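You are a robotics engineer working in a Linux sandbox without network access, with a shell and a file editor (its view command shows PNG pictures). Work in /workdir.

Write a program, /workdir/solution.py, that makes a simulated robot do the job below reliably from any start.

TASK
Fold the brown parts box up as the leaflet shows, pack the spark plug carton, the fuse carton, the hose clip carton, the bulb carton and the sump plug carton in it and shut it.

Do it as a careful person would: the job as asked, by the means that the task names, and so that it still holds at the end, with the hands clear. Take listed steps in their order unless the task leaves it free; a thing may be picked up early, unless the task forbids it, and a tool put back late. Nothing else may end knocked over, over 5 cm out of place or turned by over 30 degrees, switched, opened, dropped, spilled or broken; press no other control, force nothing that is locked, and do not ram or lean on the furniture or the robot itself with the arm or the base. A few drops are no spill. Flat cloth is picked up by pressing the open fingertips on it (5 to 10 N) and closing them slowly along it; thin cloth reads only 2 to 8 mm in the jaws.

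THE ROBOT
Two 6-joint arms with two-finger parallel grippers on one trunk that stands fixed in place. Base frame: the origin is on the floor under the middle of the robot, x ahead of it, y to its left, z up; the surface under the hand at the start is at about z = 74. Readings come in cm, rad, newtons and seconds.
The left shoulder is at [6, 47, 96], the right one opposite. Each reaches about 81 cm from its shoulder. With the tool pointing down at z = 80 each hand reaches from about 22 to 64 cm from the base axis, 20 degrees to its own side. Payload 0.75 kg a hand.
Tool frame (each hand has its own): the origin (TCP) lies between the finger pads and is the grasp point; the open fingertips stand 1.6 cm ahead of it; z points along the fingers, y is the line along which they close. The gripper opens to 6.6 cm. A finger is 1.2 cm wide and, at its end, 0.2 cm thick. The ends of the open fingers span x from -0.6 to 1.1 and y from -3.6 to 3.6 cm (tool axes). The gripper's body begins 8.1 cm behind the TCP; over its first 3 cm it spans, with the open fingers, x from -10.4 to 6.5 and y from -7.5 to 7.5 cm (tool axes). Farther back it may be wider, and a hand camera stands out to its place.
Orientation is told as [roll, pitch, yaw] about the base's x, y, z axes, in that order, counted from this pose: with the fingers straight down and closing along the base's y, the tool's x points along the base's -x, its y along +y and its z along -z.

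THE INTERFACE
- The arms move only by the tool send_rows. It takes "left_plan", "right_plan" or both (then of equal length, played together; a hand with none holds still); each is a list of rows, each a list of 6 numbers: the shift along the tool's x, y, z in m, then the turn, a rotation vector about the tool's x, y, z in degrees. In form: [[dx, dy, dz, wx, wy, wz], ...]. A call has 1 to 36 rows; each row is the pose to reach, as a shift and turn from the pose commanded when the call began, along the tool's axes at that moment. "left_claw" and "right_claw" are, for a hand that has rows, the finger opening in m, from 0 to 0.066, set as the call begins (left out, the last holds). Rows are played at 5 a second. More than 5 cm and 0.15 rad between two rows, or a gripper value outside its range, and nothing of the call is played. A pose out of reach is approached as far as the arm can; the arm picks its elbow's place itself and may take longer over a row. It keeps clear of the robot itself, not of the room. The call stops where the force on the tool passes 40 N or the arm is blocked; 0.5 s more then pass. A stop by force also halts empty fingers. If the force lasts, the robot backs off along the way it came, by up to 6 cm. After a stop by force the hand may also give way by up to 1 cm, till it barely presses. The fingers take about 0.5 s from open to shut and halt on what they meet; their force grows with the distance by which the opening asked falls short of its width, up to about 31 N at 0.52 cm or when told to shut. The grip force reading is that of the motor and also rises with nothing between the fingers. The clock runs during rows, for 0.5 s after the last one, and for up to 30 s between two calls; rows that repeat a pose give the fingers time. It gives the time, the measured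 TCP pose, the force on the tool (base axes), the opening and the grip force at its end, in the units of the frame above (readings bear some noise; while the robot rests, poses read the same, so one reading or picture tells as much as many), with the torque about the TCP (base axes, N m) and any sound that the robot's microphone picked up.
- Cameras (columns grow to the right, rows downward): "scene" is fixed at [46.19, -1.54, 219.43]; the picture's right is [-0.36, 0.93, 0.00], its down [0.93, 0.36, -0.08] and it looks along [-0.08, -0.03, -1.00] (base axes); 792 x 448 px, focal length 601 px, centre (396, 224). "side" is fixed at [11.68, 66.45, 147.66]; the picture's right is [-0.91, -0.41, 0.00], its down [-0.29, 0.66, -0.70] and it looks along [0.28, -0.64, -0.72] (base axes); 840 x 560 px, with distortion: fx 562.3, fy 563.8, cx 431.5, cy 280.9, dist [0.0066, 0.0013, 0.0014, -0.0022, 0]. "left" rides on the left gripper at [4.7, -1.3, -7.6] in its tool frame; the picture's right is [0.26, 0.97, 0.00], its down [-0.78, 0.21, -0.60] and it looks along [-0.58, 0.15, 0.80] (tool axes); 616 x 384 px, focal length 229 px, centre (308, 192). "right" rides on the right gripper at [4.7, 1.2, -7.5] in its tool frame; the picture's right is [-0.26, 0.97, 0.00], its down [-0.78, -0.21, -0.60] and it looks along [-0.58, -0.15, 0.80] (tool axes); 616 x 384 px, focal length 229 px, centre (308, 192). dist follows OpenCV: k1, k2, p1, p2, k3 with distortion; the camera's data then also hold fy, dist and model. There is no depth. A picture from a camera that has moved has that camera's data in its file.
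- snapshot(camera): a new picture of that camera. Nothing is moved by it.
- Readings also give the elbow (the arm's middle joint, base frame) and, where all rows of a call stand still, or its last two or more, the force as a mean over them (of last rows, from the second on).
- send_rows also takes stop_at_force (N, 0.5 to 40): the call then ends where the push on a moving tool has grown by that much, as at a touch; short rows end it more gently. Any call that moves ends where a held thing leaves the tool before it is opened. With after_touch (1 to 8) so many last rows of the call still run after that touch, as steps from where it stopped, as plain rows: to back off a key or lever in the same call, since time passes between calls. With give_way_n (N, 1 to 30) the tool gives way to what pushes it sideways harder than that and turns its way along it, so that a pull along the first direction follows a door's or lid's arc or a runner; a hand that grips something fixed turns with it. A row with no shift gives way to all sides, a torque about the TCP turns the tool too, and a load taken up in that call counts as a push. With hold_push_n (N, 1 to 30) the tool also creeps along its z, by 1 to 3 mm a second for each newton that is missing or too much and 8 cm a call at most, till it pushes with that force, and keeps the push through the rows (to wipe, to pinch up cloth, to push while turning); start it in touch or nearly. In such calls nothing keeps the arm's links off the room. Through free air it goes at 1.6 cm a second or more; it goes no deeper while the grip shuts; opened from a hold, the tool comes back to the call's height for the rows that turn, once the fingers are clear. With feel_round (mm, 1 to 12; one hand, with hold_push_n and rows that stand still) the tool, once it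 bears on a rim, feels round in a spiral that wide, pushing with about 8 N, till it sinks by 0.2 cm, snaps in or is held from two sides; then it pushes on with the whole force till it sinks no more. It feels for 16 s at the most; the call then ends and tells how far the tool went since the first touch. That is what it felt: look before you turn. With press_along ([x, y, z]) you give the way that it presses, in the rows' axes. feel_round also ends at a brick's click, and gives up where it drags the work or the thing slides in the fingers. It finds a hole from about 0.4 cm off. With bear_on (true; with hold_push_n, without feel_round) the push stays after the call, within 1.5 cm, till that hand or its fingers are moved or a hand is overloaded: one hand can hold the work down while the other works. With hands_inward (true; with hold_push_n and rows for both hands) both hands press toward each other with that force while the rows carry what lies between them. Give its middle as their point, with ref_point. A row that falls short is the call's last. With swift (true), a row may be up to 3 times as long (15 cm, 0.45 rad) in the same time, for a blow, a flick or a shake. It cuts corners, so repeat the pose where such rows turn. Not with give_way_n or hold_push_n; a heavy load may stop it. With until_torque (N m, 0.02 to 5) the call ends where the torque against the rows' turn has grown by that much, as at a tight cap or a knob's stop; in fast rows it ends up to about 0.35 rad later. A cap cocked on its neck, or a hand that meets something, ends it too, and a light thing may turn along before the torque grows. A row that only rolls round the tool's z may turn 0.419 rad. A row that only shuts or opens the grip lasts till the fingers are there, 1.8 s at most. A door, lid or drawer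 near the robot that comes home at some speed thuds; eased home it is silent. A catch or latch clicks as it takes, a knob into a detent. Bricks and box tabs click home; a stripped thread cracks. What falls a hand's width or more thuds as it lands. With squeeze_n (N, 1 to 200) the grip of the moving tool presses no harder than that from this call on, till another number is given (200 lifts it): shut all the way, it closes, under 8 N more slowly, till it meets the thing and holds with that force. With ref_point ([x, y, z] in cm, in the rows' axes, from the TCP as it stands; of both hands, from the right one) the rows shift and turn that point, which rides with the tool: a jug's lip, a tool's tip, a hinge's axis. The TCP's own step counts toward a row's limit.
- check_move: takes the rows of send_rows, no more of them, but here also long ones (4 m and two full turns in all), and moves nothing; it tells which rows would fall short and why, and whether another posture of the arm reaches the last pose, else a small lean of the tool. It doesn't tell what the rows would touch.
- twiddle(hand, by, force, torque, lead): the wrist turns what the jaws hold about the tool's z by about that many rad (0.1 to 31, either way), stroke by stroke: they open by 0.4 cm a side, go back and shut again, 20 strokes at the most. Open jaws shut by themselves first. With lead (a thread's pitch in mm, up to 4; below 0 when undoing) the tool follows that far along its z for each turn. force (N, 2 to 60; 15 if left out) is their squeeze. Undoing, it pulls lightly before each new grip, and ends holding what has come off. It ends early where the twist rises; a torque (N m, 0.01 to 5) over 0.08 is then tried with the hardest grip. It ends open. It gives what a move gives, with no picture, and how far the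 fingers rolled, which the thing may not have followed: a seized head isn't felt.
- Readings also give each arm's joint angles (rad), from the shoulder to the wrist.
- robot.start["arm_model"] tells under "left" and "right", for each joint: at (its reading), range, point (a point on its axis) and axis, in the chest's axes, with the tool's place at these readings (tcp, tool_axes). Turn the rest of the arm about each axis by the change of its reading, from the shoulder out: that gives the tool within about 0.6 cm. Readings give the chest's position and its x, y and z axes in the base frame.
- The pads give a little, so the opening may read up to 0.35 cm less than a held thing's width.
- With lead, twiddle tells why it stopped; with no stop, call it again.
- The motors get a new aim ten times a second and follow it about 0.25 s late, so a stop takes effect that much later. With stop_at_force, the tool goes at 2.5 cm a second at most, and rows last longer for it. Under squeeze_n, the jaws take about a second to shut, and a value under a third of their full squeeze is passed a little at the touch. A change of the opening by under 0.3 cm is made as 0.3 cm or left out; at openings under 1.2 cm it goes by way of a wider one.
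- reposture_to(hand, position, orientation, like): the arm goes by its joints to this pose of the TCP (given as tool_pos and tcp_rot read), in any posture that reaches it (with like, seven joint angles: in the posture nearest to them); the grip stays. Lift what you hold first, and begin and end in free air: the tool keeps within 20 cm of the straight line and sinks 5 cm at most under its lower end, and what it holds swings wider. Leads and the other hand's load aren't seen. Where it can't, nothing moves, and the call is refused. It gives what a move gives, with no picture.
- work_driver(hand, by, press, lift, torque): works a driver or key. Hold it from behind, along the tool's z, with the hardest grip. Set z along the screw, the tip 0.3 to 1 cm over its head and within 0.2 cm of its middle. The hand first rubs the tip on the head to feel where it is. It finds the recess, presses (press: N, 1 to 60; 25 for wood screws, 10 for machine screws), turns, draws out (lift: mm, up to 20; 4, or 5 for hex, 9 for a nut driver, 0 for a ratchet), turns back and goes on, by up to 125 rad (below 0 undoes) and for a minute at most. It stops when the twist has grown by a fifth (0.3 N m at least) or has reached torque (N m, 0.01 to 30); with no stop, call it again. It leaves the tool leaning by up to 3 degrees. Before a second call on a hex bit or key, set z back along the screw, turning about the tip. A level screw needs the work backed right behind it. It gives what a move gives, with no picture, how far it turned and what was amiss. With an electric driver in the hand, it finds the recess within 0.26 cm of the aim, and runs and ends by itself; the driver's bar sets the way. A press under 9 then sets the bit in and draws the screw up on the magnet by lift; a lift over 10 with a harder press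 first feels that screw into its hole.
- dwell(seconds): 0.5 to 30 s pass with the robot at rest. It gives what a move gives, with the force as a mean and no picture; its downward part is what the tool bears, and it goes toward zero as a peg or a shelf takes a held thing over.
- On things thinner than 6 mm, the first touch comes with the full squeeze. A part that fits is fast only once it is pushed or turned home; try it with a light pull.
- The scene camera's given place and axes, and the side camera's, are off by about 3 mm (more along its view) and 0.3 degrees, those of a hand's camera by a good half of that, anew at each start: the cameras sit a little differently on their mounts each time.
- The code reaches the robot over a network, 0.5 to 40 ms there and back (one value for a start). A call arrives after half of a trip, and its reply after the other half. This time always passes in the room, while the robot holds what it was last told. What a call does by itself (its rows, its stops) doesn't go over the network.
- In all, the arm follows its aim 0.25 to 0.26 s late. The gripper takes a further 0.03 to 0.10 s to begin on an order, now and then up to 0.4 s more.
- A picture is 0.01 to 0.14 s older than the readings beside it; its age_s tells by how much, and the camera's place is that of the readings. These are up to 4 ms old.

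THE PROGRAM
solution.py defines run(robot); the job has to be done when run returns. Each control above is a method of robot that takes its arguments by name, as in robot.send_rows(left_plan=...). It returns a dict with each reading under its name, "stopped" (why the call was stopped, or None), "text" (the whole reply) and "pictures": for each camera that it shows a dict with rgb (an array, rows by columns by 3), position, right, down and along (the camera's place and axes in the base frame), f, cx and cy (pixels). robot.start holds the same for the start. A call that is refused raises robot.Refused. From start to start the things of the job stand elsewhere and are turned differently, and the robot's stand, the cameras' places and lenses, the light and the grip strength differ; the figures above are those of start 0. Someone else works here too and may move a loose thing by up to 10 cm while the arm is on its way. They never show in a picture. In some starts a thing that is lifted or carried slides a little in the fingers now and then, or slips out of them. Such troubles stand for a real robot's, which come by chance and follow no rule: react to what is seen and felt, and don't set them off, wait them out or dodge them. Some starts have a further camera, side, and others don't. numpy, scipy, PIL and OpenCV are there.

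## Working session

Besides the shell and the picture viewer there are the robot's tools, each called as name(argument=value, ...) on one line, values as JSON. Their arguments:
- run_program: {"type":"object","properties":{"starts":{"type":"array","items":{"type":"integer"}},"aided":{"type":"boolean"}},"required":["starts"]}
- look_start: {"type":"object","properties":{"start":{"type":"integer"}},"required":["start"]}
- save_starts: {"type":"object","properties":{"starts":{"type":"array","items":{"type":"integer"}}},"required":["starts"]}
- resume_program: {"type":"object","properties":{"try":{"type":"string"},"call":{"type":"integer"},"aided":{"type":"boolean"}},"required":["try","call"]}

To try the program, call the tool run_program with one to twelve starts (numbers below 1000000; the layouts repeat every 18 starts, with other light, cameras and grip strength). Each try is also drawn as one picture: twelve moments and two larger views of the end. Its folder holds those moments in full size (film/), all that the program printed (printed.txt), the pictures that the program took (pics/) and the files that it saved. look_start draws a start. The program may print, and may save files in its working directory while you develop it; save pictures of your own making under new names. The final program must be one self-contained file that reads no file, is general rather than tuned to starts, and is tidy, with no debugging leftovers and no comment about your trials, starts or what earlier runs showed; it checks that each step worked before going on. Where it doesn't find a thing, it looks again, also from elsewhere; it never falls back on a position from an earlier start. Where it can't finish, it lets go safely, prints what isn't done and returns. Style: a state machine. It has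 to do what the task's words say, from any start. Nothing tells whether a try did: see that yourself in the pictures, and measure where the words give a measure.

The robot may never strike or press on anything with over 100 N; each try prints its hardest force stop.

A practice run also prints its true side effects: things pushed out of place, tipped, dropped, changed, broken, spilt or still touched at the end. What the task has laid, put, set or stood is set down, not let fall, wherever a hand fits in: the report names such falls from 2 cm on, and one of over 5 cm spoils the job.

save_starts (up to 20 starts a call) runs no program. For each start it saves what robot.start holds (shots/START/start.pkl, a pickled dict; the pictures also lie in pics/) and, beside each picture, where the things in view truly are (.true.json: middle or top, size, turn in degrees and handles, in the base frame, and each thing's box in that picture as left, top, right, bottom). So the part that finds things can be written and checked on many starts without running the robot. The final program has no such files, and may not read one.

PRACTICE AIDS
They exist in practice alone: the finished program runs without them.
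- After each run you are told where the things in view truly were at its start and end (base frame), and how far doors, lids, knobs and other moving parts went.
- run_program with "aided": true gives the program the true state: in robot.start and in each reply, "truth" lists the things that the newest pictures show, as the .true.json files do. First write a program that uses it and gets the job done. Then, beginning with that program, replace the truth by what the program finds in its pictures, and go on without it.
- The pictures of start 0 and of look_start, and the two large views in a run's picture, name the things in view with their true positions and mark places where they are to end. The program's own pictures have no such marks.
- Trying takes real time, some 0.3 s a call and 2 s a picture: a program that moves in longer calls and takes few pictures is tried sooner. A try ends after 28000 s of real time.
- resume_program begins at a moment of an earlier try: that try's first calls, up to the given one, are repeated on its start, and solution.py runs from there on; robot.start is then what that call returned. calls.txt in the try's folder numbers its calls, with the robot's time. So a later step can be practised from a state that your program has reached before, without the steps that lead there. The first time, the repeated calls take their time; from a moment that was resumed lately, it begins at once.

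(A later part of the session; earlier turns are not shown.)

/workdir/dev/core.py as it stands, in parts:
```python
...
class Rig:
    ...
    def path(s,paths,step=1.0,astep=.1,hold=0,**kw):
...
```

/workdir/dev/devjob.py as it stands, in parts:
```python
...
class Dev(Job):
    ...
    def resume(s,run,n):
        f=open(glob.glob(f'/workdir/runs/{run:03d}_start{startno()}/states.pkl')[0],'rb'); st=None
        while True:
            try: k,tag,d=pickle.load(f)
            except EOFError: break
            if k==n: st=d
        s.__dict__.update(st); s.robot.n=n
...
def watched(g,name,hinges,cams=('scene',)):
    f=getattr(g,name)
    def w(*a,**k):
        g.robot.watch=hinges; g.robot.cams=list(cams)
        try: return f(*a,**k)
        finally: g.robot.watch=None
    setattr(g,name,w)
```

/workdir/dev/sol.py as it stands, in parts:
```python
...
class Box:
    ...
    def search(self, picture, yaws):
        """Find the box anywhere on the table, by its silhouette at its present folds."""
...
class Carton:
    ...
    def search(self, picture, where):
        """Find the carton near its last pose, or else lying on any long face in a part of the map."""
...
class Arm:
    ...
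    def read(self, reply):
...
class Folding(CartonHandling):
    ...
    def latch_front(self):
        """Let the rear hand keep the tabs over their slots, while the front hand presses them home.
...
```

```bash
cd /workdir/src; sed -n 118,162p b_*.py; cd ../runs;  sed -n '/^pack @/,$p' 074_start25/out.txt | cut -c1-200; sed -n '/^pack @/,$p' 074_start31/out.txt | cut -c1-200 | head -40
```

```text
# ---------------------------------------------------------------- the box

CARD = 0.3
Panel = namedtuple('Panel', 'parent pivot axis outline')


def blank_panels():
    """The flat blank in the box frame: x along the front wall, y from the front toward the lid."""
    def mirrored(corners):
        return [(-x, y) for x, y in reversed(corners)]

    def panel(parent, pivot, axis, corners):
        return Panel(parent, vec(*pivot, CARD / 2), axis, np.array(corners))

    panels = {}
    for name, parent, hinge, corners in (
            ('floor', None, 0, [(10.17, -7.42), (10.17, 7.42)]),
            ('front', 'floor', -7.42, [(10.2, -12.72), (10.2, -7.42)]),
            ('top', 'front', -12.72, [(9.85, -13.4), (9.85, -12.72)]),
            ('inner', 'top', -13.4, [(9.62, -18.57), (9.85, -13.4)]),
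            ('back', 'floor', 7.42, [(10.2, 7.42), (10.2, 12.69)]),
            ('lid', 'back', 12.69, [(9.75, 12.69), (9.75, 26.49)]),
            ('flap', 'lid', 26.49, [(9.2, 26.49), (8.05, 31.0)])):
        panels[name] = panel(parent, (0, hinge), np.sign(hinge) * X, corners + mirrored(corners))
    wall = [(10.17, -7.09), (15.48, -7.09), (15.48, 7.09), (10.17, 7.09)]
    ear = [(10.48, 7.09), (15.27, 7.09), (15.27, 11.15), (14.25, 13.08), (10.48, 13.08)]
    front_ear = [(x, -y) for x, y in reversed(ear)]
    wing = [(9.69, 13.25), (10.64, 13.5), (11.3, 13.95), (12.19, 14.85), (13.3, 16.5),
            (14.2, 18.2), (14.2, 24.15), (9.69, 25.95)]
    for side in (1, -1):
        for part, parent, pivot, axis, corners in (
                ('side', 'floor', (side * 10.17, 0), -side * Y, wall),
                ('front ear', sided('side', side), (0, -7.09), -X, front_ear),
                ('back ear', sided('side', side), (0, 7.09), X, ear),
                ('wing', 'lid', (side * 9.69, 0), -side * Y, wing)):
            panels[sided(part, side)] = panel(parent, pivot, axis, corners if side > 0 else mirrored(corners))
    return panels


def sided(part, side):
    return ('near ' if side > 0 else 'far ') + part


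def carried_by(hinge, name):
pack @560 t=898
  pack_carton['spark plug'] @560 t=898
    transfer['spark plug'] @560 t=898
      spot@565 moved 0.2 spark plug [49.4  44.61 75.15] [9.  2.3 2.3] err [ 0.3  -0.39  0.05] -0 tilt 0
      set_down['spark plug'] @571 t=925
      spot@584 moved 0.8 spark plug [38.75 -4.76 75.45] [9.  2.3 2.3] err [ 0.05 -0.76  0.05] -0 tilt 0
      look@586 box [35.48 -2.56] -1.2 err [ 0.08 -0.46] -0.2 top=85(91.6) near front ear=82(89.6) far front ear=81(89.6)
  pack_carton['fuse'] @586 t=938
    transfer['fuse'] @586 t=938
      spot@590 moved 0.1 fuse [45.74 38.   75.  ] [7.  2.8 2. ] err [ 0.34 -0.5   0.  ] 0 tilt 0
      set_down['fuse'] @598 t=963
      spot@610 moved 0.3 fuse [30.37 -4.99 75.3 ] [7.  2.8 2. ] err [-0.03 -0.49  0.  ] -1 tilt 0
      look@612 box [35.36 -2.61] -1.1 err [-0.04 -0.41] -0.1 top=84(91.6) near front ear=82(89.6) far front ear=81(89.6)
  pack_carton['hose clip'] @612 t=975
    transfer['hose clip'] @612 t=975
      spot@616 moved 0.0 hose clip [59.5  25.93 75.2 ] [6.5 3.4 2.4] err [ 0.3  -0.57  0.  ] -0 tilt 0
      set_down['hose clip'] @625 t=997
      spot@634 moved 0.8 hose clip [41.01 -0.57 75.2 ] [6.5 3.4 2.4] err [ 0.41 -0.77 -1.4 ] 8 tilt 21
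      look@636 box [35.3  -2.84] -1.4 err [-0.1  -0.54] -0.4 top=84(91.6) far front ear=80(89.6)
  pack_carton['bulb'] @636 t=1007
    transfer['bulb'] @636 t=1007
      spot@641 moved 0.1 bulb [ 27.97 -42.13  75.1 ] [6.  3.4 2.2] err [-0.43 -0.33  0.  ] 0 tilt 0
      set_down['bulb'] @649 t=1035
      spot@658 moved 0.4 bulb [35.85 -0.43 75.4 ] [6.  3.4 2.2] err [ 0.25 -0.53  0.  ] -3 tilt 0
      look@660 box [35.34 -2.73] -1.4 err [-0.06 -0.43] -0.4 top=84(91.6) far front ear=82(89.6)
  pack_carton['sump plug'] @660 t=1045
    transfer['sump plug'] @660 t=1045
      spot@663 moved 0.0 sump plug [ 47.85 -38.08  75.1 ] [5.5 4.  2.2] err [-0.35 -0.58  0.  ] -0 tilt 0
      set_down['sump plug'] @671 t=1064
      spot@684 moved 0.2 sump plug [30.17 -0.04 75.4 ] [5.5 4.  2.2] err [ 0.17 -0.54  0.  ] -0 tilt 0
      look@686 box [35.47 -2.74] -1.0 err [ 0.07 -0.44] -0.0 top=84(91.6)
shut @686 t=1078
  close_lid @686 t=1078
      look@711 box [35.21 -2.77] -1.2 err [-0.19 -0.47] -0.2 top=84(91.3) lid=89(92.8) near front ear=82(89.6) far front ear=82(89.6)
The box is folded, packed and shut.
end @715 t=1139 real 2954 cpu 47
pack @536 t=864
  pack_carton['spark plug'] @536 t=864
    set_aside['spark plug'] @536 t=864
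      slide['spark plug'] @536 t=864
      spot@541 moved 0.4 spark plug [63.57  8.22 75.15] [9.  2.3 2.3] err [-0.23 -0.08  0.05] -0 tilt 0
      spot@552 moved 5.6 spark plug [62.73 10.53 75.15] [9.  2.3 2.3] err [-0.27  0.03  0.05] -0 tilt 90
    set_aside['spark plug'] @552 t=886
      slide['spark plug'] @552 t=886
      spot@555 moved 0.1 spark plug [62.8  10.5  75.15] [9.  2.3 2.3] err [-0.2   0.    0.05] 1 tilt 90
      spot@566 moved 5.8 spark plug [63.16 12.96 75.15] [9.  2.3 2.3] err [-0.24 -0.04  0.05] -0 tilt 180
    set_aside['spark plug'] @566 t=903
      slide['spark plug'] @566 t=903
      spot@569 moved 0.0 spark plug [63.19 12.98 75.15] [9.  2.3 2.3] err [-0.21 -0.02  0.05] -1 tilt 180
      spot@577 moved 4.6 spark plug [63.16 16.39 75.15] [9.  2.3 2.3] err [-0.24  0.09  0.05] 0 tilt 90
    set_aside['spark plug'] @577 t=918
      slide['spark plug'] @577 t=918
      spot@580 moved 0.1 spark plug [63.21 16.26 75.15] [9.  2.3 2.3] err [-0.19 -0.04  0.05] -1 tilt 90
      spot@591 moved 4.5 spark plug [63.81 19.88 75.15] [9.  2.3 2.3] err [-0.19  0.08  0.05] 1 tilt 0
    set_aside['spark plug'] @591 t=934
      slide['spark plug'] @591 t=934
      spot@594 moved 0.2 spark plug [63.96 19.84 75.15] [9.  2.3 2.3] err [-0.04  0.04  0.05] -1 tilt 0
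      spot@603 moved 3.9 spark plug [60.84 16.92 75.15] [9.  2.3 2.3] err [-0.06  0.02  0.05] -1 tilt 90
Could not pack the cartons: the spark plug carton does not go into the box
come_clear @603 t=949
take_stock['PACK'] @610 t=962
      look@611 box [35.99  2.12] 181.3 err [-0.21  0.02] -0.7 lid=0(13.2)
       spark plug [60.93 16.71 75.15] [9.  2.3 2.3] err [ 0.03 -0.19  0.05] -1 tilt 90
       fuse [50.13 32.11 75.  ] [7.  2.8 2. ] err [0.03 0.01 0.  ] -4 tilt 0
       hose clip [30.45 42.09 75.2 ] [6.5 3.4 2.4] err [0.45 0.19 0.  ] 2 tilt 0
       bulb [ 42.03 -44.67  75.1 ] [6.  3.4 2.2] err [-0.47 -0.07  0.  ] -3 tilt 0
       sump plug [ 25.34 -45.27  75.1 ] [5.5 4.  2.2] err [-0.56 -0.07  0.  ] 2 tilt 0
      look@615 box [36.    2.12] 181.3 err [-0.2   0.02] -0.7 lid=0(13.2)
pack @615 t=967
  pack_carton['spark plug'] @615 t=967
    set_aside['spark plug'] @615 t=967
      slide['spark plug'] @615 t=967
      spot@618 moved 0.2 spark plug [60.84 16.92 75.15] [9.  2.3 2.3] err [-0.06  0.02  0.05] -0 tilt 90
      spot@629 moved 0.4 spark plug [59.97 25.23 75.15] [9.  2.3 2.3] err [-0.03  0.03  0.05] 0 tilt 90
    transfer['spark plug'] @629 t=984
      spot@632 moved 0.2 spark plug [59.83 25.32 75.15] [9.  2.3 2.3] err [-0.17  0.12  0.05] 0 tilt 90
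```

```bash
cd /workdir/src; cat e_*.py
```

```text
# ---------------------------------------------------------------- handling the cartons

# Each carton's middle on the floor of the box, and the way its length lies. The rim of the floor
# stays free for the lid's wings and flap.
SLOTS = {'spark plug': (-3.9, -2.7, X), 'fuse': (4.8, -2.55, X), 'hose clip': (-5.0, 2.5, Y),
         'bulb': (-0.15, 2.6, Y), 'sump plug': (5.0, 2.6, Y)}
Transfer = namedtuple('Transfer', 'cost arm grip gap source target')


def combine(outer, inner):
    return Pose(outer.p + outer.R @ inner.p, outer.R @ inner.R)


class CartonHandling(Workplace):
    """Picks cartons up and sets them down, on the bench or in the box."""

    def plan_transfer(self, carton, target, snug=0.1):
        """The best way to hold a carton so that it can be taken up and set down at a target."""
        obstacles, width, best = self.obstacles(carton), carton.size[1], Transfer(math.inf, *[None] * 5)

        def options(arm, pose, grip, gaps, limit):
            for each in (pose, Pose(pose.p, pose.R @ HALF_TURN)):
                tool = combine(each, grip)
                for gap in gaps:
                    crowding = self.crowding(arm, tool, gap, obstacles)
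                    if crowding < limit:
                        strain = 0.15 * abs(arm.solve(tool)[5]) + max(0, np.linalg.norm(arm.wrist(tool)) - 56) / 3
                        yield 4 * max(crowding, 0) + strain + gaps[0] - gap, gap, each

        for pitch in (0, 15, -15, 30, -30):
            R = rot(Y * math.radians(pitch)) @ TOOL_DOWN
            grip = Pose(Z * (carton.size[2] / 2 - 0.75) + R @ (0.8 * Z - FINGERTIP), R)
            for arm in self.arms:
                picks = list(options(arm, carton.pose, grip, (min(width + 2.2, OPEN), width + 1.2), 0.1))
                places = picks and list(options(arm, target, grip, (width + 0.5,), snug))
                if places:
                    pick, place = (min(each, key=lambda option: option[0]) for each in (picks, places))
                    cost = abs(pitch) / 25 + pick[0] + place[0]
                    if cost < best.cost:
                        best = Transfer(cost, arm, grip, pick[1], pick[2], place[2])
        return best if best.arm else None

    def travel(self, arm, pose, above, claw=None):
        """Go to some height above a pose, over whatever part of the box stands in between."""
        card, start = self.box.surface(), arm.goal
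        way = np.linspace(start.p[:2], pose.p[:2], 20)
        beneath = card[cKDTree(way).query(card[:, :2])[0] < 8, 2]
        level = beneath.max(initial=TABLE + 2.5) + 4.5
        if start.p[2] < level:
            self.rise(arm, level - start.p[2])
        self.swing(arm, arm.raised(pose, max(above, level - pose.p[2])), claw=claw)
        self.go(arm, [arm.raised(pose, above)], step=2, rest=2, learn=True)

    def spot(self, arm, carton):
        """Locate a carton with a hand's camera near where it should be; tell how far off it was."""
        expected = carton.pose.p
        if not (carton.search(self.hand_picture(arm), self.bench & around(expected, 13))
                or carton.search(self.scene_picture(), self.bench)):
            raise Trouble(f'the {carton.name} carton is not where it was')
        return np.linalg.norm(carton.pose.p - expected)

    def transfer(self, carton, plan):
        """Carry a carton as planned. False if it turns out to lie elsewhere, and is left alone."""
        arm, width = plan.arm, carton.size[1]
        self.stow_all(but=arm)
        carton.pose = plan.source
        self.travel(arm, combine(carton.pose, plan.grip), 7, plan.gap)
        if self.spot(arm, carton) > 1.2 or turn_between(carton.pose.R, plan.source.R) > 0.35:
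            return False
        pick = combine(carton.pose, plan.grip)
        self.go(arm, [arm.raised(pick, 2.6)], step=2, rest=1, learn=True)
        self.settle(arm, 0.15)
        self.go(arm, [pick], step=0.7, rest=1)
        self.go(arm, [pick], claw=0, rest=4)
        if abs(arm.gap - width + 0.15) > 0.45:
            self.rise(arm, 7, claw=plan.gap)
            return False
        held = (carton.pose.p - arm.pose.p) @ arm.pose.R
        self.carrying = arm, pick
        self.travel(arm, combine(plan.target, plan.grip), 7)
        if arm.gap < width - 0.7:
            raise Trouble(f'the {carton.name} carton slipped out')
        self.set_down(carton, plan, held)
        return True

    def set_down(self, carton, plan, held):
        """Lower a held carton onto its target by feel, since it may have slid down in the fingers."""
        arm, R = plan.arm, plan.target.R @ plan.grip.R
        nominal = Pose(plan.target.p - R @ (held * [1, 0, 1]), R)
        self.go(arm, [arm.raised(nominal, 2.8)], step=1.5, rest=1, learn=True)
        self.settle(arm, 0.12)
        for height in (1.3, 0.95, 0.6, 0.25, -0.1):
            place = arm.raised(nominal, height)
            self.go(arm, [place], step=0.5, rest=1)
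            if arm.force[2] > 4.5:
                break
        self.carrying = None
        self.go(arm, [place], claw=carton.size[1] + 0.6, rest=3)
        self.go(arm, [arm.raised(place, 2.5)], step=0.8)
        self.rise(arm, 6, rest=1)
        carton.pose = plan.target
        self.spot(arm, carton)

    def put_back(self):
        """Return a carton that is still in the fingers to where it was taken from."""
        (arm, pick), self.carrying = self.carrying, None
        if arm.gap > 1.5:
            self.travel(arm, pick, 4)
            self.go(arm, [pick], step=0.7, rest=2)

    def nearest_arm(self, carton):
        return self.arms[int(carton.pose.p[1] < 0)]

    def free_spots(self, carton, keep_free):
        """Poses on the bench with room for a carton and for fingers round it, the best first."""
        barred = keep_free | ~self.bench | (MAP_X < PLATFORM_EDGE + 5)[:, None]
        others = cKDTree(np.vstack([each.points()[:, :2] for each in self.cartons if each is not carton]))
        spots = MAP_POINTS[::4, ::4].reshape(-1, 3) + Z * carton.size[2] / 2
        spots = spots[np.linalg.norm((spots - self.nearest_arm(carton).shoulder)[:, :2], axis=1) < 56]
        with_margin = grid(*zip(-carton.size / 2 - 1, carton.size / 2 + 1), step=1.5)
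        rated = []
        for axes in (carton.pose.R, np.eye(3), frame(Z, Y)):
            covered = spots[:, None] + with_margin @ axes.T
            clearance = others.query(covered[..., :2])[0].min(1)
            cost = np.linalg.norm(spots - carton.pose.p, axis=1) + 10 * (2.4 - clearance).clip(0)
            rated += [(cost[k], Pose(spots[k], axes))
                      for k in np.flatnonzero((clearance > 0.8) & ~barred[map_index(covered)].any(1))]
        poses = []
        for _, pose in sorted(rated, key=lambda each: each[0]):
            if len(poses) < 12 and all(each.R is not pose.R or np.linalg.norm(each.p - pose.p) > 4.5 for each in poses):
                poses.append(pose)
        return poses

    def set_aside(self, carton, keep_free):
        """Move a carton to a free spot, or slide it into the open if the fingers can't get round it."""
        for spot in self.free_spots(carton, keep_free):
            plan = self.plan_transfer(carton, spot)
            if plan:
                return self.transfer(carton, plan)
        return self.slide(carton)

    def slide(self, carton):
        """Press a fingertip on a carton and draw it some way into the open, along its length lest it roll."""
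        arm = self.nearest_arm(carton)
        obstacles, top = self.obstacles(carton), carton.pose.p + Z * carton.size[2] / 2
        ways = [rot(Z * turn) @ carton.pose.R[:, 0] for turn in np.radians((0, 30, 150, 180, 210, 330))]

        def openness(shift):
            there = Pose(carton.pose.p + shift, carton.pose.R)
            points = carton.points(there)
            if not self.bench[map_index(points)].all():
                return -math.inf
            return min(obstacles.query(carton.points(Pose(carton.pose.p + shift / 3, there.R)))[0].min() * 3,
                       obstacles.query(points)[0].min(), points[:, 0].min() - PLATFORM_EDGE - 3,
                       (66 - np.linalg.norm((there.p - arm.shoulder)[:2])) / 2)

        shift = max((8 * way for way in ways), key=openness)
        press = self.pressing(arm, [[top, top + shift]], [obstacles] * 3)[0]
        self.stow_all(but=arm)
        self.travel(arm, press, 7, 0)
        before = carton.pose.p
        if self.spot(arm, carton) < 1.2:
            press = Pose(press.p + carton.pose.p - before, press.R)
            self.reach(arm, arm.raised(press, 1), 2, 0)
            self.go(arm, [press], step=0.3)
            self.play(arm.line([press], rest=2, push=-5 * Z))
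            self.play(arm.line([Pose(press.p + shift, press.R)], step=0.7, rest=1, push=unit(shift) - 5 * Z))
            self.let_go(arm, 7)
            carton.pose = Pose(carton.pose.p + shift, carton.pose.R)
            self.spot(arm, carton)

    def clear_room(self, place):
        """Set aside the cartons that are in the way of the box at a place, or on its way there."""
        needed = self.room_needed(place)
        keep_free = needed | self.room_needed(PACKING_PLACE)
        for _ in range(3 * len(self.cartons)):
            in_the_way = [carton for carton in self.cartons
                          if carton not in self.packed and needed[map_index(carton.points())].any()]
            if not in_the_way:
                return
            self.set_aside(in_the_way[0], keep_free)
        raise Trouble('cartons are still in the way')

    def bring_box_to(self, place, slack=1.0, y=0.0):
        """Clear the way and slide the box until the part that is worked on, at some y, is in reach."""
        for _ in range(4):
            self.clear_room(place)
            if self.is_at(place, slack, y):
                return
            self.drag_box(place)
        if not self.is_at(place, 2 * slack, y):
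            raise Trouble('the box does not slide to its place')

    def lies_inside(self, carton):
        local = self.box.local(carton.points())
        return abs(local[:, 0]).max() < 9.2 and -5.2 < local[:, 1].min() and local[:, 1].max() < 6.9

    def cartons_show(self):
        """Whether the cartons' colours can be seen from above inside the box."""
        picture = self.scene_picture()
        pixels = picture.project(self.box.world(grid((-8, 8), (-4.5, 5.5), (2.5, 2.6), step=0.5)))[None]
        return sum(picture.sample(colour, pixels).mean() for colour in ('green', 'red', 'blue')) > 0.02

    def pack_carton(self, carton):
        x, y, along = SLOTS[carton.name]
        for _ in range(5):
            slot = Pose(self.box.world((x, y, CARD + carton.size[2] / 2)), frame(Z, self.box.axes @ along))
            plan = self.plan_transfer(carton, slot, snug=0.7)
            if plan is None:
                self.set_aside(carton, self.room_needed(PACKING_PLACE))
            elif self.transfer(carton, plan):
                self.look()
                if self.lies_inside(carton):
                    return self.packed.append(carton)
        raise Trouble(f'the {carton.name} carton does not go into the box')
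```

```bash
cd /workdir; cat > solution.py <<'EOF'
import sys; sys.path.insert(0,'/workdir/dev')
from devjob import *
@practice
def run(g):
    g.resume(74,357)
    H=['front','top','inner']
    watched(g,'latch_front',H,['scene','left','right'])
    g.latch_front()
EOF
cat dev/w.py; cat dev/tw.sh
```

```text
# w.py run cam n,n,n [x0,y0,x1,y1] [width]
from devjob import *
name='watch.pkl' if glob.glob(f'/workdir/runs/{sys.argv[1]}*/watch.pkl') and not os.environ.get('LOG') else 'log.pkl'
L=[l for l in loadlog(sys.argv[1],name) if l['cam'] in sys.argv[2].split(',')]
ns=[int(x) for x in sys.argv[3].split(',')]; L=[min(L,key=lambda l:abs(l['n']-n)) for n in ns]
W=int(sys.argv[5]) if len(sys.argv)>5 else 640; ims=[]
for l in L:
    im=l['pic']['rgb'][:,:,::-1]
    if len(sys.argv)>4 and sys.argv[4]!='-': x0,y0,x1,y1=map(int,sys.argv[4].split(',')); im=im[y0:y1,x0:x1]
    H=ims[0].shape[0] if ims else W*im.shape[0]//im.shape[1]
    im=cv2.resize(im,(W,H),interpolation=cv2.INTER_CUBIC); im=(255*(im/255.)**.7).astype(np.uint8)
    cv2.putText(im,f"{l['n']} {l['tag'][-20:]}",(4,16),0,.55,(0,255,255),2); ims.append(im)
k=min(len(ims),1920//W)
while len(ims)%k: ims.append(ims[0]*0)
cv2.imwrite('/workdir/dev/v.png',np.vstack([np.hstack(ims[i:i+k]) for i in range(0,len(ims),k)]))
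#!/bin/bash
# tw.sh run pattern : watch trace, compact
grep -h "$2" /workdir/runs/$1*/trace.txt | sed -E 's/^([0-9]+) [0-9]+ [a-z_]*\//\1 /; s/rows [0-9]+ //; s/  */ /g; s/\[ /[/g; s/ \]/]/g; s/push \[-?0\. -?0\. -?0\.\] //; s/goal \[[^]]*\] //; s/\|\| \[[^]]*\] -?[0-9]+/|/' | cut -c1-${3:-190}
```

resume_program(try="074_start19", call=357, aided=true)

```text
start 19: the program ran to its end; ended at 608 s after 84 calls; force stops 0; side effects: none; picture: runs/075_start19/film.png
truly, at the start (base frame, cm): brown parts box middle [36.6, 5.7, 74.1], turned 161.0 degrees; spark plug carton middle [25.6, 29.8, 75.1], turned -7.0 degrees; brown parts box inside top [36.6, 5.5, 74.3], turned 161.0 degrees; fuse carton middle [59.8, 26.0, 75.0], turned 2.0 degrees; hose clip carton middle [41.5, 34.2, 75.2], turned -71.0 degrees; bulb carton middle [38.1, -35.9, 75.1], turned 110.0 degrees; sump plug carton middle [46.0, -34.4, 75.1], turned -59.0 degrees; brown parts box inner wall middle [41.9, 20.8, 74.1], turned to -0.0 degrees (shut 90.0, open 0.0); brown parts box wall top middle [41.0, 18.0, 74.1], turned to -0.0 degrees (shut 90.0, open 0.0); brown parts box front wall middle [40.0, 15.2, 74.1], turned to -0.0 degrees (shut 90.0, open 0.0); brown parts box back wall middle [33.3, -3.8, 74.1], turned to -0.0 degrees (shut 90.0, open 0.0); brown parts box lid middle [30.1, -12.8, 74.1], turned to -0.0 degrees (shut 90.0, open 0.0); brown parts box right front ear middle [27.9, 19.4, 74.1], turned to -0.0 degrees (shut 90.0, open 0.0); brown parts box left front ear middle [52.0, 10.9, 74.1], turned to -0.0 degrees (shut 90.0, open 0.0); brown parts box left back ear middle [45.4, -8.0, 74.1], turned to 0.0 degrees (shut 90.0, open 0.0); brown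 parts box left lid wing middle [41.0, -17.0, 74.1], turned to 0.0 degrees (shut 90.0, open 0.0)
truly, at the end (base frame, cm): brown parts box middle [40.2, 3.8, 74.1], turned -178.0 degrees; spark plug carton middle [30.1, 39.8, 75.1], turned 179.0 degrees; brown parts box inside top [40.2, 3.6, 74.3], turned -178.0 degrees; fuse carton middle [58.1, 31.8, 75.0], turned 0.0 degrees; hose clip carton middle [48.0, 33.8, 75.2], turned -72.0 degrees; bulb carton middle [37.5, -44.0, 75.1], turned 0.0 degrees; sump plug carton middle [47.7, -36.1, 75.1], turned 90.0 degrees; brown parts box wall top middle [39.9, 10.9, 79.4], turned to 92.6 degrees (shut 90.0, open 0.0); brown parts box right front ear middle [32.7, 10.6, 76.8], turned to 89.6 degrees (shut 90.0, open 0.0); brown parts box inner wall middle [39.9, 10.5, 76.8], turned to 86.7 degrees (shut 90.0, open 0.0); brown parts box front wall middle [39.9, 11.2, 76.8], turned to 89.5 degrees (shut 90.0, open 0.0); brown parts box right side middle [30.1, 3.4, 76.8], turned to 90.8 degrees (shut 90.0, open 0.0); brown parts box left side middle [50.3, 4.2, 76.8], turned to 90.7 degrees (shut 90.0, open 0.0); brown parts box left front ear middle [47.1, 11.2, 76.8], turned to 89.6 degrees (shut 90.0, open 0.0); brown parts box left back ear middle [52.4, -5.1, 76.8], turned to -37.0 degrees (shut 90.0, open 0.0); brown parts box back wall middle [40.6, -6.3, 74.2], turned to 0.0 degrees (shut 90.0, open 0.0)
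truly, parts that move: brown parts box inner wall turns from 90 (shut) to 0 (open) degrees: -0 at the start, -0.1 to 141.1 on the way, 86.7 at the end; brown parts box wall top turns from 90 (shut) to 0 (open) degrees: -0 at the start, -0.4 to 94.5 on the way, 92.6 at the end; brown parts box front wall turns from 90 (shut) to 0 (open) degrees: -0 at the start, -0 to 90.6 on the way, 89.5 at the end; brown parts box back wall turns from 90 (shut) to 0 (open) degrees: -0 at the start, -0.9 to 0.2 on the way, 0 at the end; brown parts box lid turns from 90 (shut) to 0 (open) degrees: -0 at the start, -0.1 to 0.9 on the way, 0 at the end; brown parts box right front ear turns from 90 (shut) to 0 (open) degrees: -0 at the start, -59.9 to 150.6 on the way, 89.6 at the end; brown parts box left front ear turns from 90 (shut) to 0 (open) degrees: -0 at the start, -70.4 to 150.6 on the way, 89.6 at the end; brown parts box left back ear turns from 90 (shut) to 0 (open) degrees: 0 at the start, -70.4 to 0.1 on the way, -37 at the end
```

```bash
cd /workdir/dev; ./tw.sh 075 latch; grep click ../runs/075*/out.txt; python w.py 075 right 363,367,371,375,383,391,395,399,403 158,130,458,330 640
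```

```text
361 572 latch_front r off [0.15 -0.06 -0.1] F [2.05 2.35 3.5] gap 0.0 | 90.5 58.5 120.9 foot -6.78 0.63
365 574 latch_front r off [0.18 0.15 -0.22] F [2.53 3.26 1.1] gap 0.99 | 90.5 58.9 120.6 foot -6.79 0.63
369 577 latch_front r off [0.43 -0.21 -0.1] F [3.32 8.07 2.1] push [0. -2. 0.] gap 0.96 | 90.5 59.2 120.3 foot -6.79 0.62
373 578 latch_front r off [0.45 -0.49 0.14] F [1.29 9.83 4.] push [-0. -5. -2.] gap 0.96 | 90.5 59.5 120.0 foot -6.78 0.62
377 579 latch_front r off [0.49 -0.52 -0.06] F [-2.39 4.05 10.3] push [-0. -5. -11.] gap 0.92 | 90.5 59.4 120.1 foot -6.79 0.62
381 581 latch_front l off [-0.4 -0.26 0.44] F [-0.21 0.6 -0.2] gap 2.21 | 90.5 58.7 119.8 foot -6.70 0.63
385 582 latch_front l off [-0.14 -0.09 0.1] F [-0.95 2.48 -0.5] gap 2.21 | 90.5 58.7 119.9 foot -6.71 0.63
389 585 latch_front l off [0.05 -0.04 0.01] F [1.65 -2.46 1.5] gap 0.0 | 90.5 58.6 120.0 foot -6.71 0.63
393 587 latch_front l off [0.03 -0.03 0.16] F [4.46 -7.4 15.2] push [0. 0. -5.] gap 0.0 | 90.5 67.4 112.1 foot -6.74 0.54
397 588 latch_front l off [0.01 0.03 0.25] F [3.78 -3.62 22.9] push [0. 0. -15.89] gap 0.0 | 90.5 79.5 100.7 foot -6.77 0.40
401 590 latch_front l off [0.04 0.04 0.18] F [2.78 -3.64 27.2] push [0. 0. -22.27] gap 0.0 | 90.5 84.3 96.1 foot -6.78 0.34
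405 591 latch_front l off [-0. 0.01 0.14] F [0.72 -0.98 27.7] push [0. 0. -25.58] gap 0.0 | 90.5 89.1 91.4 foot -6.78 0.29
409 593 latch_front l off [0.02 0.04 0.1] F [-0.33 1.19 30.8] push [0. 0. -28.79] gap 0.0 | 90.0 94.3 86.1 foot -6.78 0.23
413 595 latch_front r off [1.22 -0.6 -0.55] F [-2.92 0.94 -3.9] push [0. -4. 0.] gap 0.96 | 90.0 94.4 86.0 foot -6.78 0.23
421 599 latch_front r off [0.12 -0.17 -0.05] F [-2.14 -2.65 -2.1] gap 0.99 | 90.0 94.5 86.0 foot -6.79 0.23
425 600 latch_front r off [-0.12 -0.25 -0.07] F [-1.55 -2.53 -0.7] gap 0.99 | 90.1 94.5 86.0 foot -6.79 0.23
429 602 latch_front r off [0.05 -0.21 -0.13] F [-0.4 -0.11 -1.] gap 0.99 | 90.1 94.5 86.0 foot -6.79 0.23
437 607 latch_front l off [-0.06 0.27 0.14] F [1.03 -1.38 3.8] gap 0.0 | 89.5 92.6 86.7 foot -6.68 0.26
441 608 latch_front l off [0.05 0.21 0.07] F [-2.84 1.74 -2.1] gap 0.0 | 89.5 92.6 86.7 foot -6.68 0.26
   !! call 394 heard: click, click
```

View /workdir/dev/v.png

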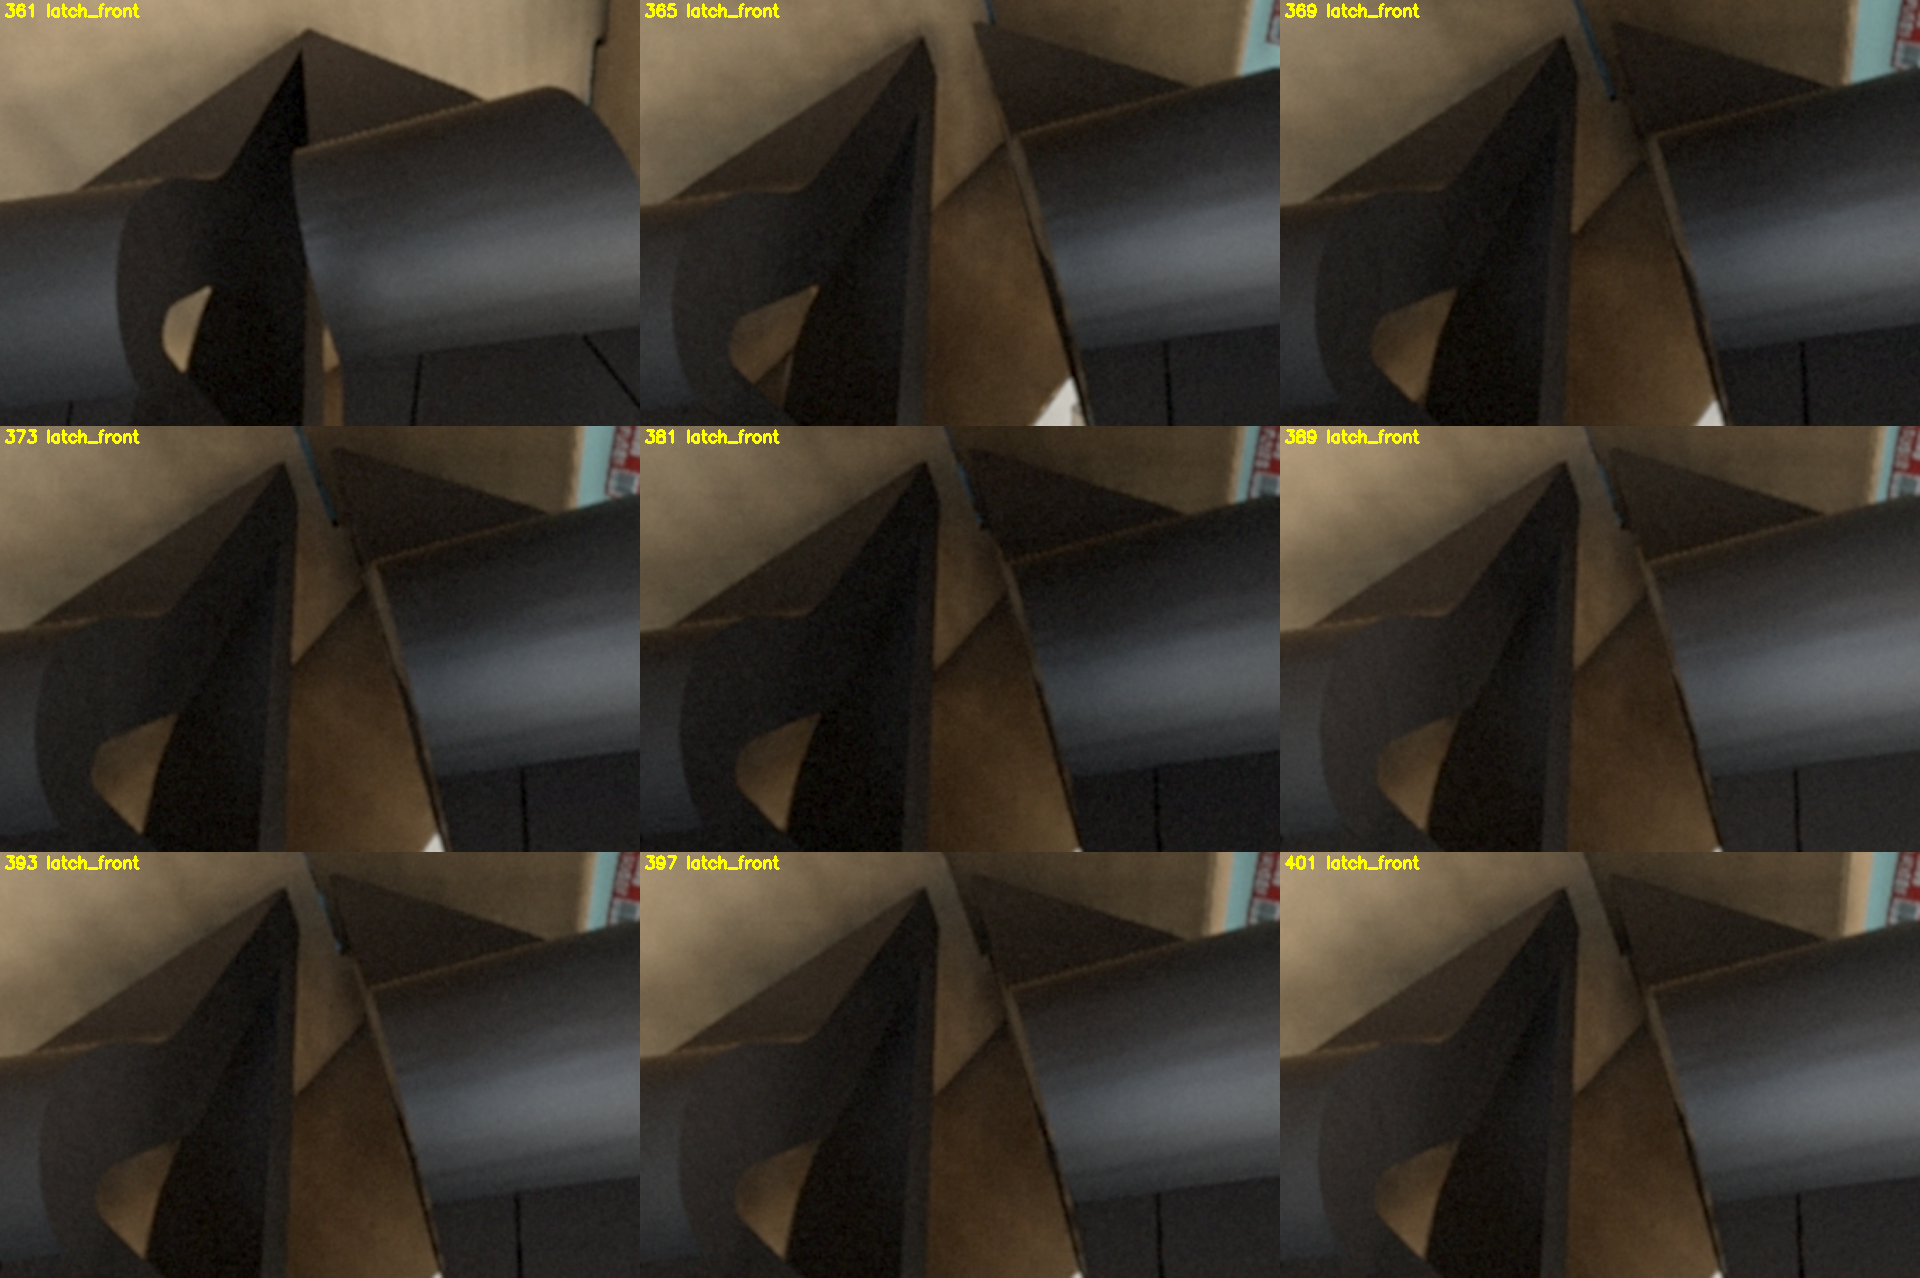

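```bash
cd /workdir/runs; cat > ../dev/prystat.py <<'EOF'
import sys,re,glob,numpy as np
np.set_printoptions(precision=1,suppress=True,linewidth=200)
for d in sorted(glob.glob(f'/workdir/runs/{sys.argv[1]}*')):
    out=open(d+'/out.txt').read().split('\n'); tr=[l for l in open(d+'/trace.txt') if 'start_panel' in l]
    res=[]
    for i,l in enumerate(out):
        if 'ground' in l:
            n=int(re.search(r'look@(\d+)',out[i+1])[1]) if 'look@' in out[i+1] else None
            res.append((n,l.split()[-1],' '.join(re.findall(r'((?:front ear|inner|wing|flap)=\d+\([-\d.]+\))',out[i+1]))[-44:]))
    for n,g,a in res:
        if n is None: continue
        L=[l for l in tr if n-17<int(l.split()[0])<n and 'gap 0.0' not in l]
        k=[i for i,l in enumerate(L) if re.search(r'push \[ ?-?0\. +-?0\. +-2\.\]',l)]
        if not k: continue
        L=L[k[-1]:k[-1]+7]
        f=lambda l,key:np.array(re.search(key+r' \[(.*?)\]',l)[1].split(),float)
        print(d[-2:],g,'Fz',np.array([f(l,'F')[2] for l in L]),'|F| %.0f'%max(np.linalg.norm(f(l,'F')) for l in L),'Fh',np.array([np.linalg.norm(f(l,'F')[:2]) for l in L[:5]]),a)
EOF
python ../dev/prystat.py 074
```

```text
19 0.14 Fz [22.5 23.5 20.2 -2.5 -1.  -1.6 -3. ] |F| 31 Fh [13.2 20.  14.7  9.1  7.3] front ear=23(22.7)
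19 0.19 Fz [11.9  8.6  9.8 -1.   2.  -1.3 -0.4] |F| 17 Fh [10.7  8.1 13.8 10.4 12.3] front ear=30(29.6)
19 0.20 Fz [21.8 17.1 10.6 -2.6  1.4 -2.3 -2.1] |F| 27 Fh [15.8 14.1 11.6  9.  11.1] 
20 0.11 Fz [17.2 19.4 21.6 -1.7 -1.2 -2.3 -1.8] |F| 31 Fh [10.8 16.5 22.6  7.6  4.7] front ear=21(20.7)
20 0.12 Fz [13.5  8.6 13.5 -0.2  0.9 -1.  -1.5] |F| 19 Fh [14.1 10.9 12.7  8.8 12. ] front ear=27(27.2)
20 0.11 Fz [15.7 16.7 14.5 -1.7  1.8 -1.6 -0.5] |F| 23 Fh [12.  16.2 14.7  8.4 12.2] 
20 -0.10 Fz [12.3 17.1 20.6 -2.2  0.5 -5.  -0.8] |F| 30 Fh [ 7.7 16.  21.5 14.9 14.8] front ear=83(90.3) wing=13(12.5)
20 -0.10 Fz [ 8.6 -0.7  0.5 -2.2  0.3 -3.3 -1.6] |F| 15 Fh [ 2.2  2.6 10.5 14.4 10. ] nt ear=82(90.3) wing=103(92.2) wing=17(16.9)
20 -0.03 Fz [ 6.  11.9  7.8 -2.6  1.  -4.4 -0.9] |F| 18 Fh [ 4.8 11.6 16.5 15.3 17.1] flap=18(17.0) front ear=81(90.3)
21 0.15 Fz [16.4 18.4 23.5 -2.1 -0.6  0.3 -1.6] |F| 30 Fh [ 8.4 15.6 19.3  6.9  5.8] front ear=23(23.0)
21 0.11 Fz [ 8.5  5.5  7.3  0.2  2.4 -0.2 -1.8] |F| 16 Fh [10.4  7.9 14.2  8.1 11.2] front ear=30(29.9)
21 0.11 Fz [13.8 13.9 13.4 -1.9  0.4 -2.3 -1.3] |F| 18 Fh [ 9.3 12.1 12.6 11.  10. ] 
21 -0.10 Fz [14.1 19.7 15.8 -2.8 -1.3 -5.7 -1.7] |F| 27 Fh [ 8.7 17.8 20.6 17.4 17.8] wing=12(13.6)
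21 -0.47 Fz [ 5.6  2.3  1.8 -3.5 -0.7 -3.1 -0.8] |F| 17 Fh [ 0.7  6.9 14.5 17.   8.5] wing=20(18.4)
21 -0.27 Fz [ 1.4  6.9 13.  -2.7  1.1 -3.5 -2. ] |F| 22 Fh [ 3.   7.  17.9 13.2 15.5] flap=15(14.5)
22 0.24 Fz [21.5 15.3 13.9 -1.1 -0.5 -0.3 -2.4] |F| 25 Fh [12.3 12.8 13.6 10.1  6.6] front ear=23(23.2)
22 0.37 Fz [13.7  7.2  7.6 -0.2  1.3 -0.4 -2.7] |F| 18 Fh [12.   7.  11.1  8.9 10.4] front ear=28(27.6)
22 0.24 Fz [21.1 15.6 14.6 -1.1  2.  -2.4 -0.6] |F| 25 Fh [13.8 13.8 13.2  9.4  9.6] 
22 -0.07 Fz [13.  19.7  9.5 -3.   2.1 -2.2 -1.5] |F| 25 Fh [ 6.6 15.7 17.5 14.2 15.5] 
22 -0.04 Fz [14.7 21.9 12.1 -2.5  0.7 -5.6 -2.1] |F| 27 Fh [ 9.4 16.1 19.1 15.4 14.6] wing=14(15.3)
22 0.00 Fz [ 8.3  1.2 -0.1 -2.5  3.1 -1.5 -1.6] |F| 16 Fh [ 3.5  7.4 16.3 15.8  2.1] 
22 -0.02 Fz [ 8.4  0.6 -2.1 -2.3  1.1 -3.1 -0.2] |F| 19 Fh [ 4.5  9.4 16.3 18.6 12.5] wing=20(19.3)
22 0.05 Fz [10.1  9.9  9.8 -3.1  1.8 -4.1 -1.4] |F| 19 Fh [ 6.2  7.5 16.6 14.2 18.6] flap=17(16.9)
23 0.01 Fz [12.8 22.6  7.  -1.4 -1.4 -1.7 -0.8] |F| 29 Fh [ 8.1 18.5 13.   6.5  2. ] 
23 0.04 Fz [11.  21.1 20.6 -1.1 -1.4 -1.3 -1.3] |F| 28 Fh [ 6.8 15.3 18.6  9.4  6.5] front ear=22(22.4)
23 -0.01 Fz [10.2  7.4  8.5 -1.5  1.2  0.5 -2.3] |F| 15 Fh [10.2  7.7 12.6  9.8 12.5] front ear=30(30.4)
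23 0.02 Fz [16.4 18.9 16.2 -1.7  0.8 -1.4  0.1] |F| 25 Fh [10.5 16.5 13.7  8.4 11.1] 
23 -0.03 Fz [11.1 17.   7.8 -2.8  0.9 -3.6 -1.4] |F| 22 Fh [ 8.3 14.1 15.8 14.4 17. ] wing=16(16.5) front ear=83(89.6)
23 -0.31 Fz [ 8.1 -0.5  0.1 -1.8 -0.4 -3.6 -1.6] |F| 17 Fh [ 2.1  4.  16.7 14.1  9.8] wing=102(91.9) wing=18(17.7)
23 -0.17 Fz [ 3.7  8.2  9.4 -2.8  0.9 -4.  -1.8] |F| 19 Fh [ 4.3  8.3 16.4 14.5 17.2] flap=17(16.1)
25 0.09 Fz [16.  19.3 18.1 -1.3 -2.  -0.1 -1.4] |F| 26 Fh [ 9.2 17.5 18.2  6.7  1.4] 
25 0.13 Fz [17.3 21.6 24.8 -2.4 -0.5 -2.6 -0.3] |F| 34 Fh [ 9.1 18.1 23.2  0.5  2.8] 
25 0.09 Fz [16.7 22.2  9.  -1.1 -1.  -1.4 -1.2] |F| 29 Fh [ 9.5 17.9 12.1 10.3  6.9] front ear=23(21.4)
25 0.07 Fz [ 8.8  7.1  4.7  0.   2.2  0.  -2.1] |F| 14 Fh [10.3  9.  12.1  8.6  9.8] front ear=29(28.5)
25 0.05 Fz [16.4 19.8 20.7 -1.7  1.7 -1.8 -1.8] |F| 29 Fh [11.6 16.4 20.9  9.  10.7] 
25 0.05 Fz [14.7 18.2 14.7 -2.1  1.7 -2.7 -1.7] |F| 25 Fh [11.4 16.6 14.1  9.7 10.8] 
25 0.00 Fz [16.4 21.1 25.8 -3.1  0.7 -4.6 -1.3] |F| 37 Fh [ 9.8 17.4 26.  15.4 16.5] wing=10(12.2)
25 0.10 Fz [ 9.6  3.  -1.3 -1.6  0.5 -2.7 -0.2] |F| 17 Fh [ 4.8  7.2 14.5 16.5 11.6] nt ear=82(89.6) wing=101(91.1) wing=19(19.0)
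25 0.11 Fz [16.6 16.4 21.5 -2.7  0.6 -4.3 -0.1] |F| 31 Fh [ 9.8 15.  21.7 14.4 16.8] flap=13(13.5) front ear=81(89.6)
26 0.03 Fz [18.2 25.8 27.2 -1.5 -0.8 -2.3 -0.9] |F| 36 Fh [10.4 20.9 23.6  0.9  1.8] 
26 0.05 Fz [19.4 24.1 21.1 -0.7 -0.8 -0.7 -2.6] |F| 31 Fh [10.8 19.5 20.9  8.3  6.4] front ear=22(21.2)
26 -0.16 Fz [ 8.2 11.5  8.4 -1.   1.4 -1.1 -2.6] |F| 16 Fh [10.5 11.8 12.8  9.4 11.8] front ear=29(28.7)
26 -0.04 Fz [10.4 13.3 10.9 -1.2  1.  -2.2 -0.3] |F| 19 Fh [ 7.1 13.4 11.4 11.7 10.5] 
26 -0.12 Fz [17.2 27.  16.2 -3.6  0.8 -3.9 -3.4] |F| 34 Fh [10.5 20.8 18.3 14.1 15.2] wing=11(12.6)
26 -0.29 Fz [ 6.5 -0.3 -0.4 -2.2  0.4 -2.3 -0.2] |F| 19 Fh [ 1.2  5.5 13.2 18.4 13.7] wing=100(92.1) wing=21(19.7)
26 -0.23 Fz [ 8.4 20.  28.9 -3.1  1.1 -3.6 -1.1] |F| 37 Fh [ 6.3 17.1 23.3 13.9 14.6] flap=13(12.0)
27 0.10 Fz [21.4 23.3 24.9 -1.3 -1.9 -2.6 -1.6] |F| 34 Fh [11.9 18.8 22.8  5.6  2.2] 
27 0.12 Fz [24.4 26.4 28.8 -1.4 -1.5 -2.  -0.9] |F| 38 Fh [13.6 20.6 24.9  7.   2.7] 
27 0.11 Fz [19.9 20.6  3.7 -2.3 -1.3 -2.5 -1.1] |F| 26 Fh [10.  15.4  8.9  7.9  6.6] front ear=20(19.7)
27 0.02 Fz [ 9.   8.2  6.8 -1.7  0.9  0.1 -1.4] |F| 14 Fh [ 5.2  7.3 12.2  9.2 11.3] front ear=29(29.4)
27 0.07 Fz [12.1 15.9 17.9 -1.8  1.2 -2.2 -2.3] |F| 24 Fh [ 6.7 13.2 16.2  8.2  9.8] 
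27 0.00 Fz [10.9 13.2 12.3 -3.   0.2 -4.3 -1.1] |F| 21 Fh [ 5.4 12.9 16.6 15.7 15.3] wing=11(12.7)
27 -0.02 Fz [12.   1.2  0.  -1.6  0.1 -3.8 -0.4] |F| 15 Fh [ 2.3  6.2 14.6 15.1 11.9] wing=18(17.8)
27 -0.04 Fz [12.7 20.2 16.3 -2.9 -0.2 -5.1 -1.2] |F| 26 Fh [ 5.4 15.6 18.8 15.  16.8] flap=15(14.0)
28 0.07 Fz [ 7.9  7.7 10.5 -1.5 -1.3 -0.7 -1.7] |F| 17 Fh [ 6.5  8.  13.8  9.9  7.3] front ear=23(23.3)
28 0.19 Fz [11.3  9.2  7.7 -1.2  0.9 -0.6 -2. ] |F| 13 Fh [ 7.1  6.5  9.6  8.8 13. ] front ear=1(0.7)
28 0.22 Fz [ 9.1  6.9  5.6 -1.2  2.5  0.  -2.1] |F| 14 Fh [ 7.4  7.8 12.9 11.1 12.4] front ear=30(29.6)
28 0.14 Fz [17.3 15.4 11.5 -2.   0.4 -3.3 -0.5] |F| 21 Fh [12.5 11.6 12.6  9.6 10.7] 
31 0.04 Fz [15.8 21.4 11.6 -1.  -2.3 -1.5 -0.5] |F| 27 Fh [ 9.6 17.1  9.9  8.8  5.2] front ear=22(21.7)
31 -0.10 Fz [ 5.9  9.9  9.5 -1.2  1.3 -0.3 -2. ] |F| 15 Fh [ 5.1  9.3 11.6 10.5 11.2] front ear=29(29.8)
31 -0.07 Fz [16.6 25.4 22.2 -1.7  2.  -2.1 -0.9] |F| 33 Fh [10.9 21.4 18.4  7.4  9.2] inner=1(-0.2)
31 -0.09 Fz [ 9.7 14.2  6.9 -1.5  2.4 -2.6 -3. ] |F| 19 Fh [ 8.1 13.2 10.   8.3 10. ] 
31 -0.18 Fz [16.6 26.  15.7 -3.   0.3 -4.7 -2.5] |F| 32 Fh [10.8 18.8 20.1 15.9 15.4] wing=10(10.8)
31 -0.39 Fz [ 6.5  3.   0.7 -1.5  0.3 -2.4  0.1] |F| 17 Fh [ 2.   7.2 12.6 16.9 10.2] wing=103(91.2) wing=21(19.1)
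31 -0.31 Fz [ 9.8 21.2 17.3 -2.9  2.  -2.8 -0.6] |F| 28 Fh [ 9.  18.  18.8 16.2 19.2] flap=13(12.2) wing=99(91.1)
33 0.16 Fz [19.  18.4  9.8 -0.5 -1.2 -0.9 -2.1] |F| 25 Fh [10.3 17.4 13.6  9.9  7. ] front ear=23(23.7)
33 0.24 Fz [ 7.   3.9  4.5  0.1  2.4 -0.5 -1.7] |F| 13 Fh [ 8.   8.  11.1  9.7 12.8] front ear=31(30.6)
33 0.21 Fz [ 9.1  5.4 10.4 -1.4  0.7 -2.1 -0.5] |F| 17 Fh [ 6.4  7.  13.8 10.   9.8] 
33 0.05 Fz [17.1 19.2 23.1 -3.2 -0.2 -4.4 -3.3] |F| 31 Fh [10.1 15.1 21.2 15.1 14.5] wing=11(12.6)
33 0.04 Fz [11.6  2.8  2.4 -1.7 -0.2 -3.4 -0.9] |F| 14 Fh [ 2.5  7.1 13.7 14.1 10.9] wing=104(91.3) wing=15(17.3)
33 0.03 Fz [15.2 17.8 15.2 -2.9  0.9 -3.9  0.8] |F| 24 Fh [10.9 16.1 18.4 15.9 17.6] flap=18(16.7) wing=102(91.3)
35 -0.06 Fz [ 5.2 14.4  8.5 -2.  -1.5 -0.7 -1.6] |F| 21 Fh [ 4.  15.1 11.4  8.6  5.9] front ear=22(22.6)
35 0.08 Fz [10.8  6.8  8.2  0.2  1.2 -1.2 -2.1] |F| 17 Fh [10.5  7.7 14.4  8.3 10.7] front ear=30(29.9)
35 0.07 Fz [13.6 16.3 10.4 -1.9  0.3 -1.6  0. ] |F| 23 Fh [10.5 16.9 12.9 10.9 11.4] 
35 0.02 Fz [18.2 20.4 12.4 -2.9  0.9 -4.5 -1.4] |F| 26 Fh [11.3 16.1 15.6 16.5 15.2] wing=12(14.2)
35 -0.04 Fz [11.   1.7 -0.1 -2.4  0.2 -2.9 -0.3] |F| 17 Fh [ 1.5  6.9 13.  16.4 12.3] nt ear=82(89.6) wing=103(91.2) wing=20(19.7)
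35 -0.00 Fz [ 4.7  6.7  7.1 -3.3 -0.3 -4.6 -2.3] |F| 18 Fh [ 5.6  6.7 16.7 14.4 13.7] p=16(16.7) front ear=82(89.6) wing=101(91.1)
```

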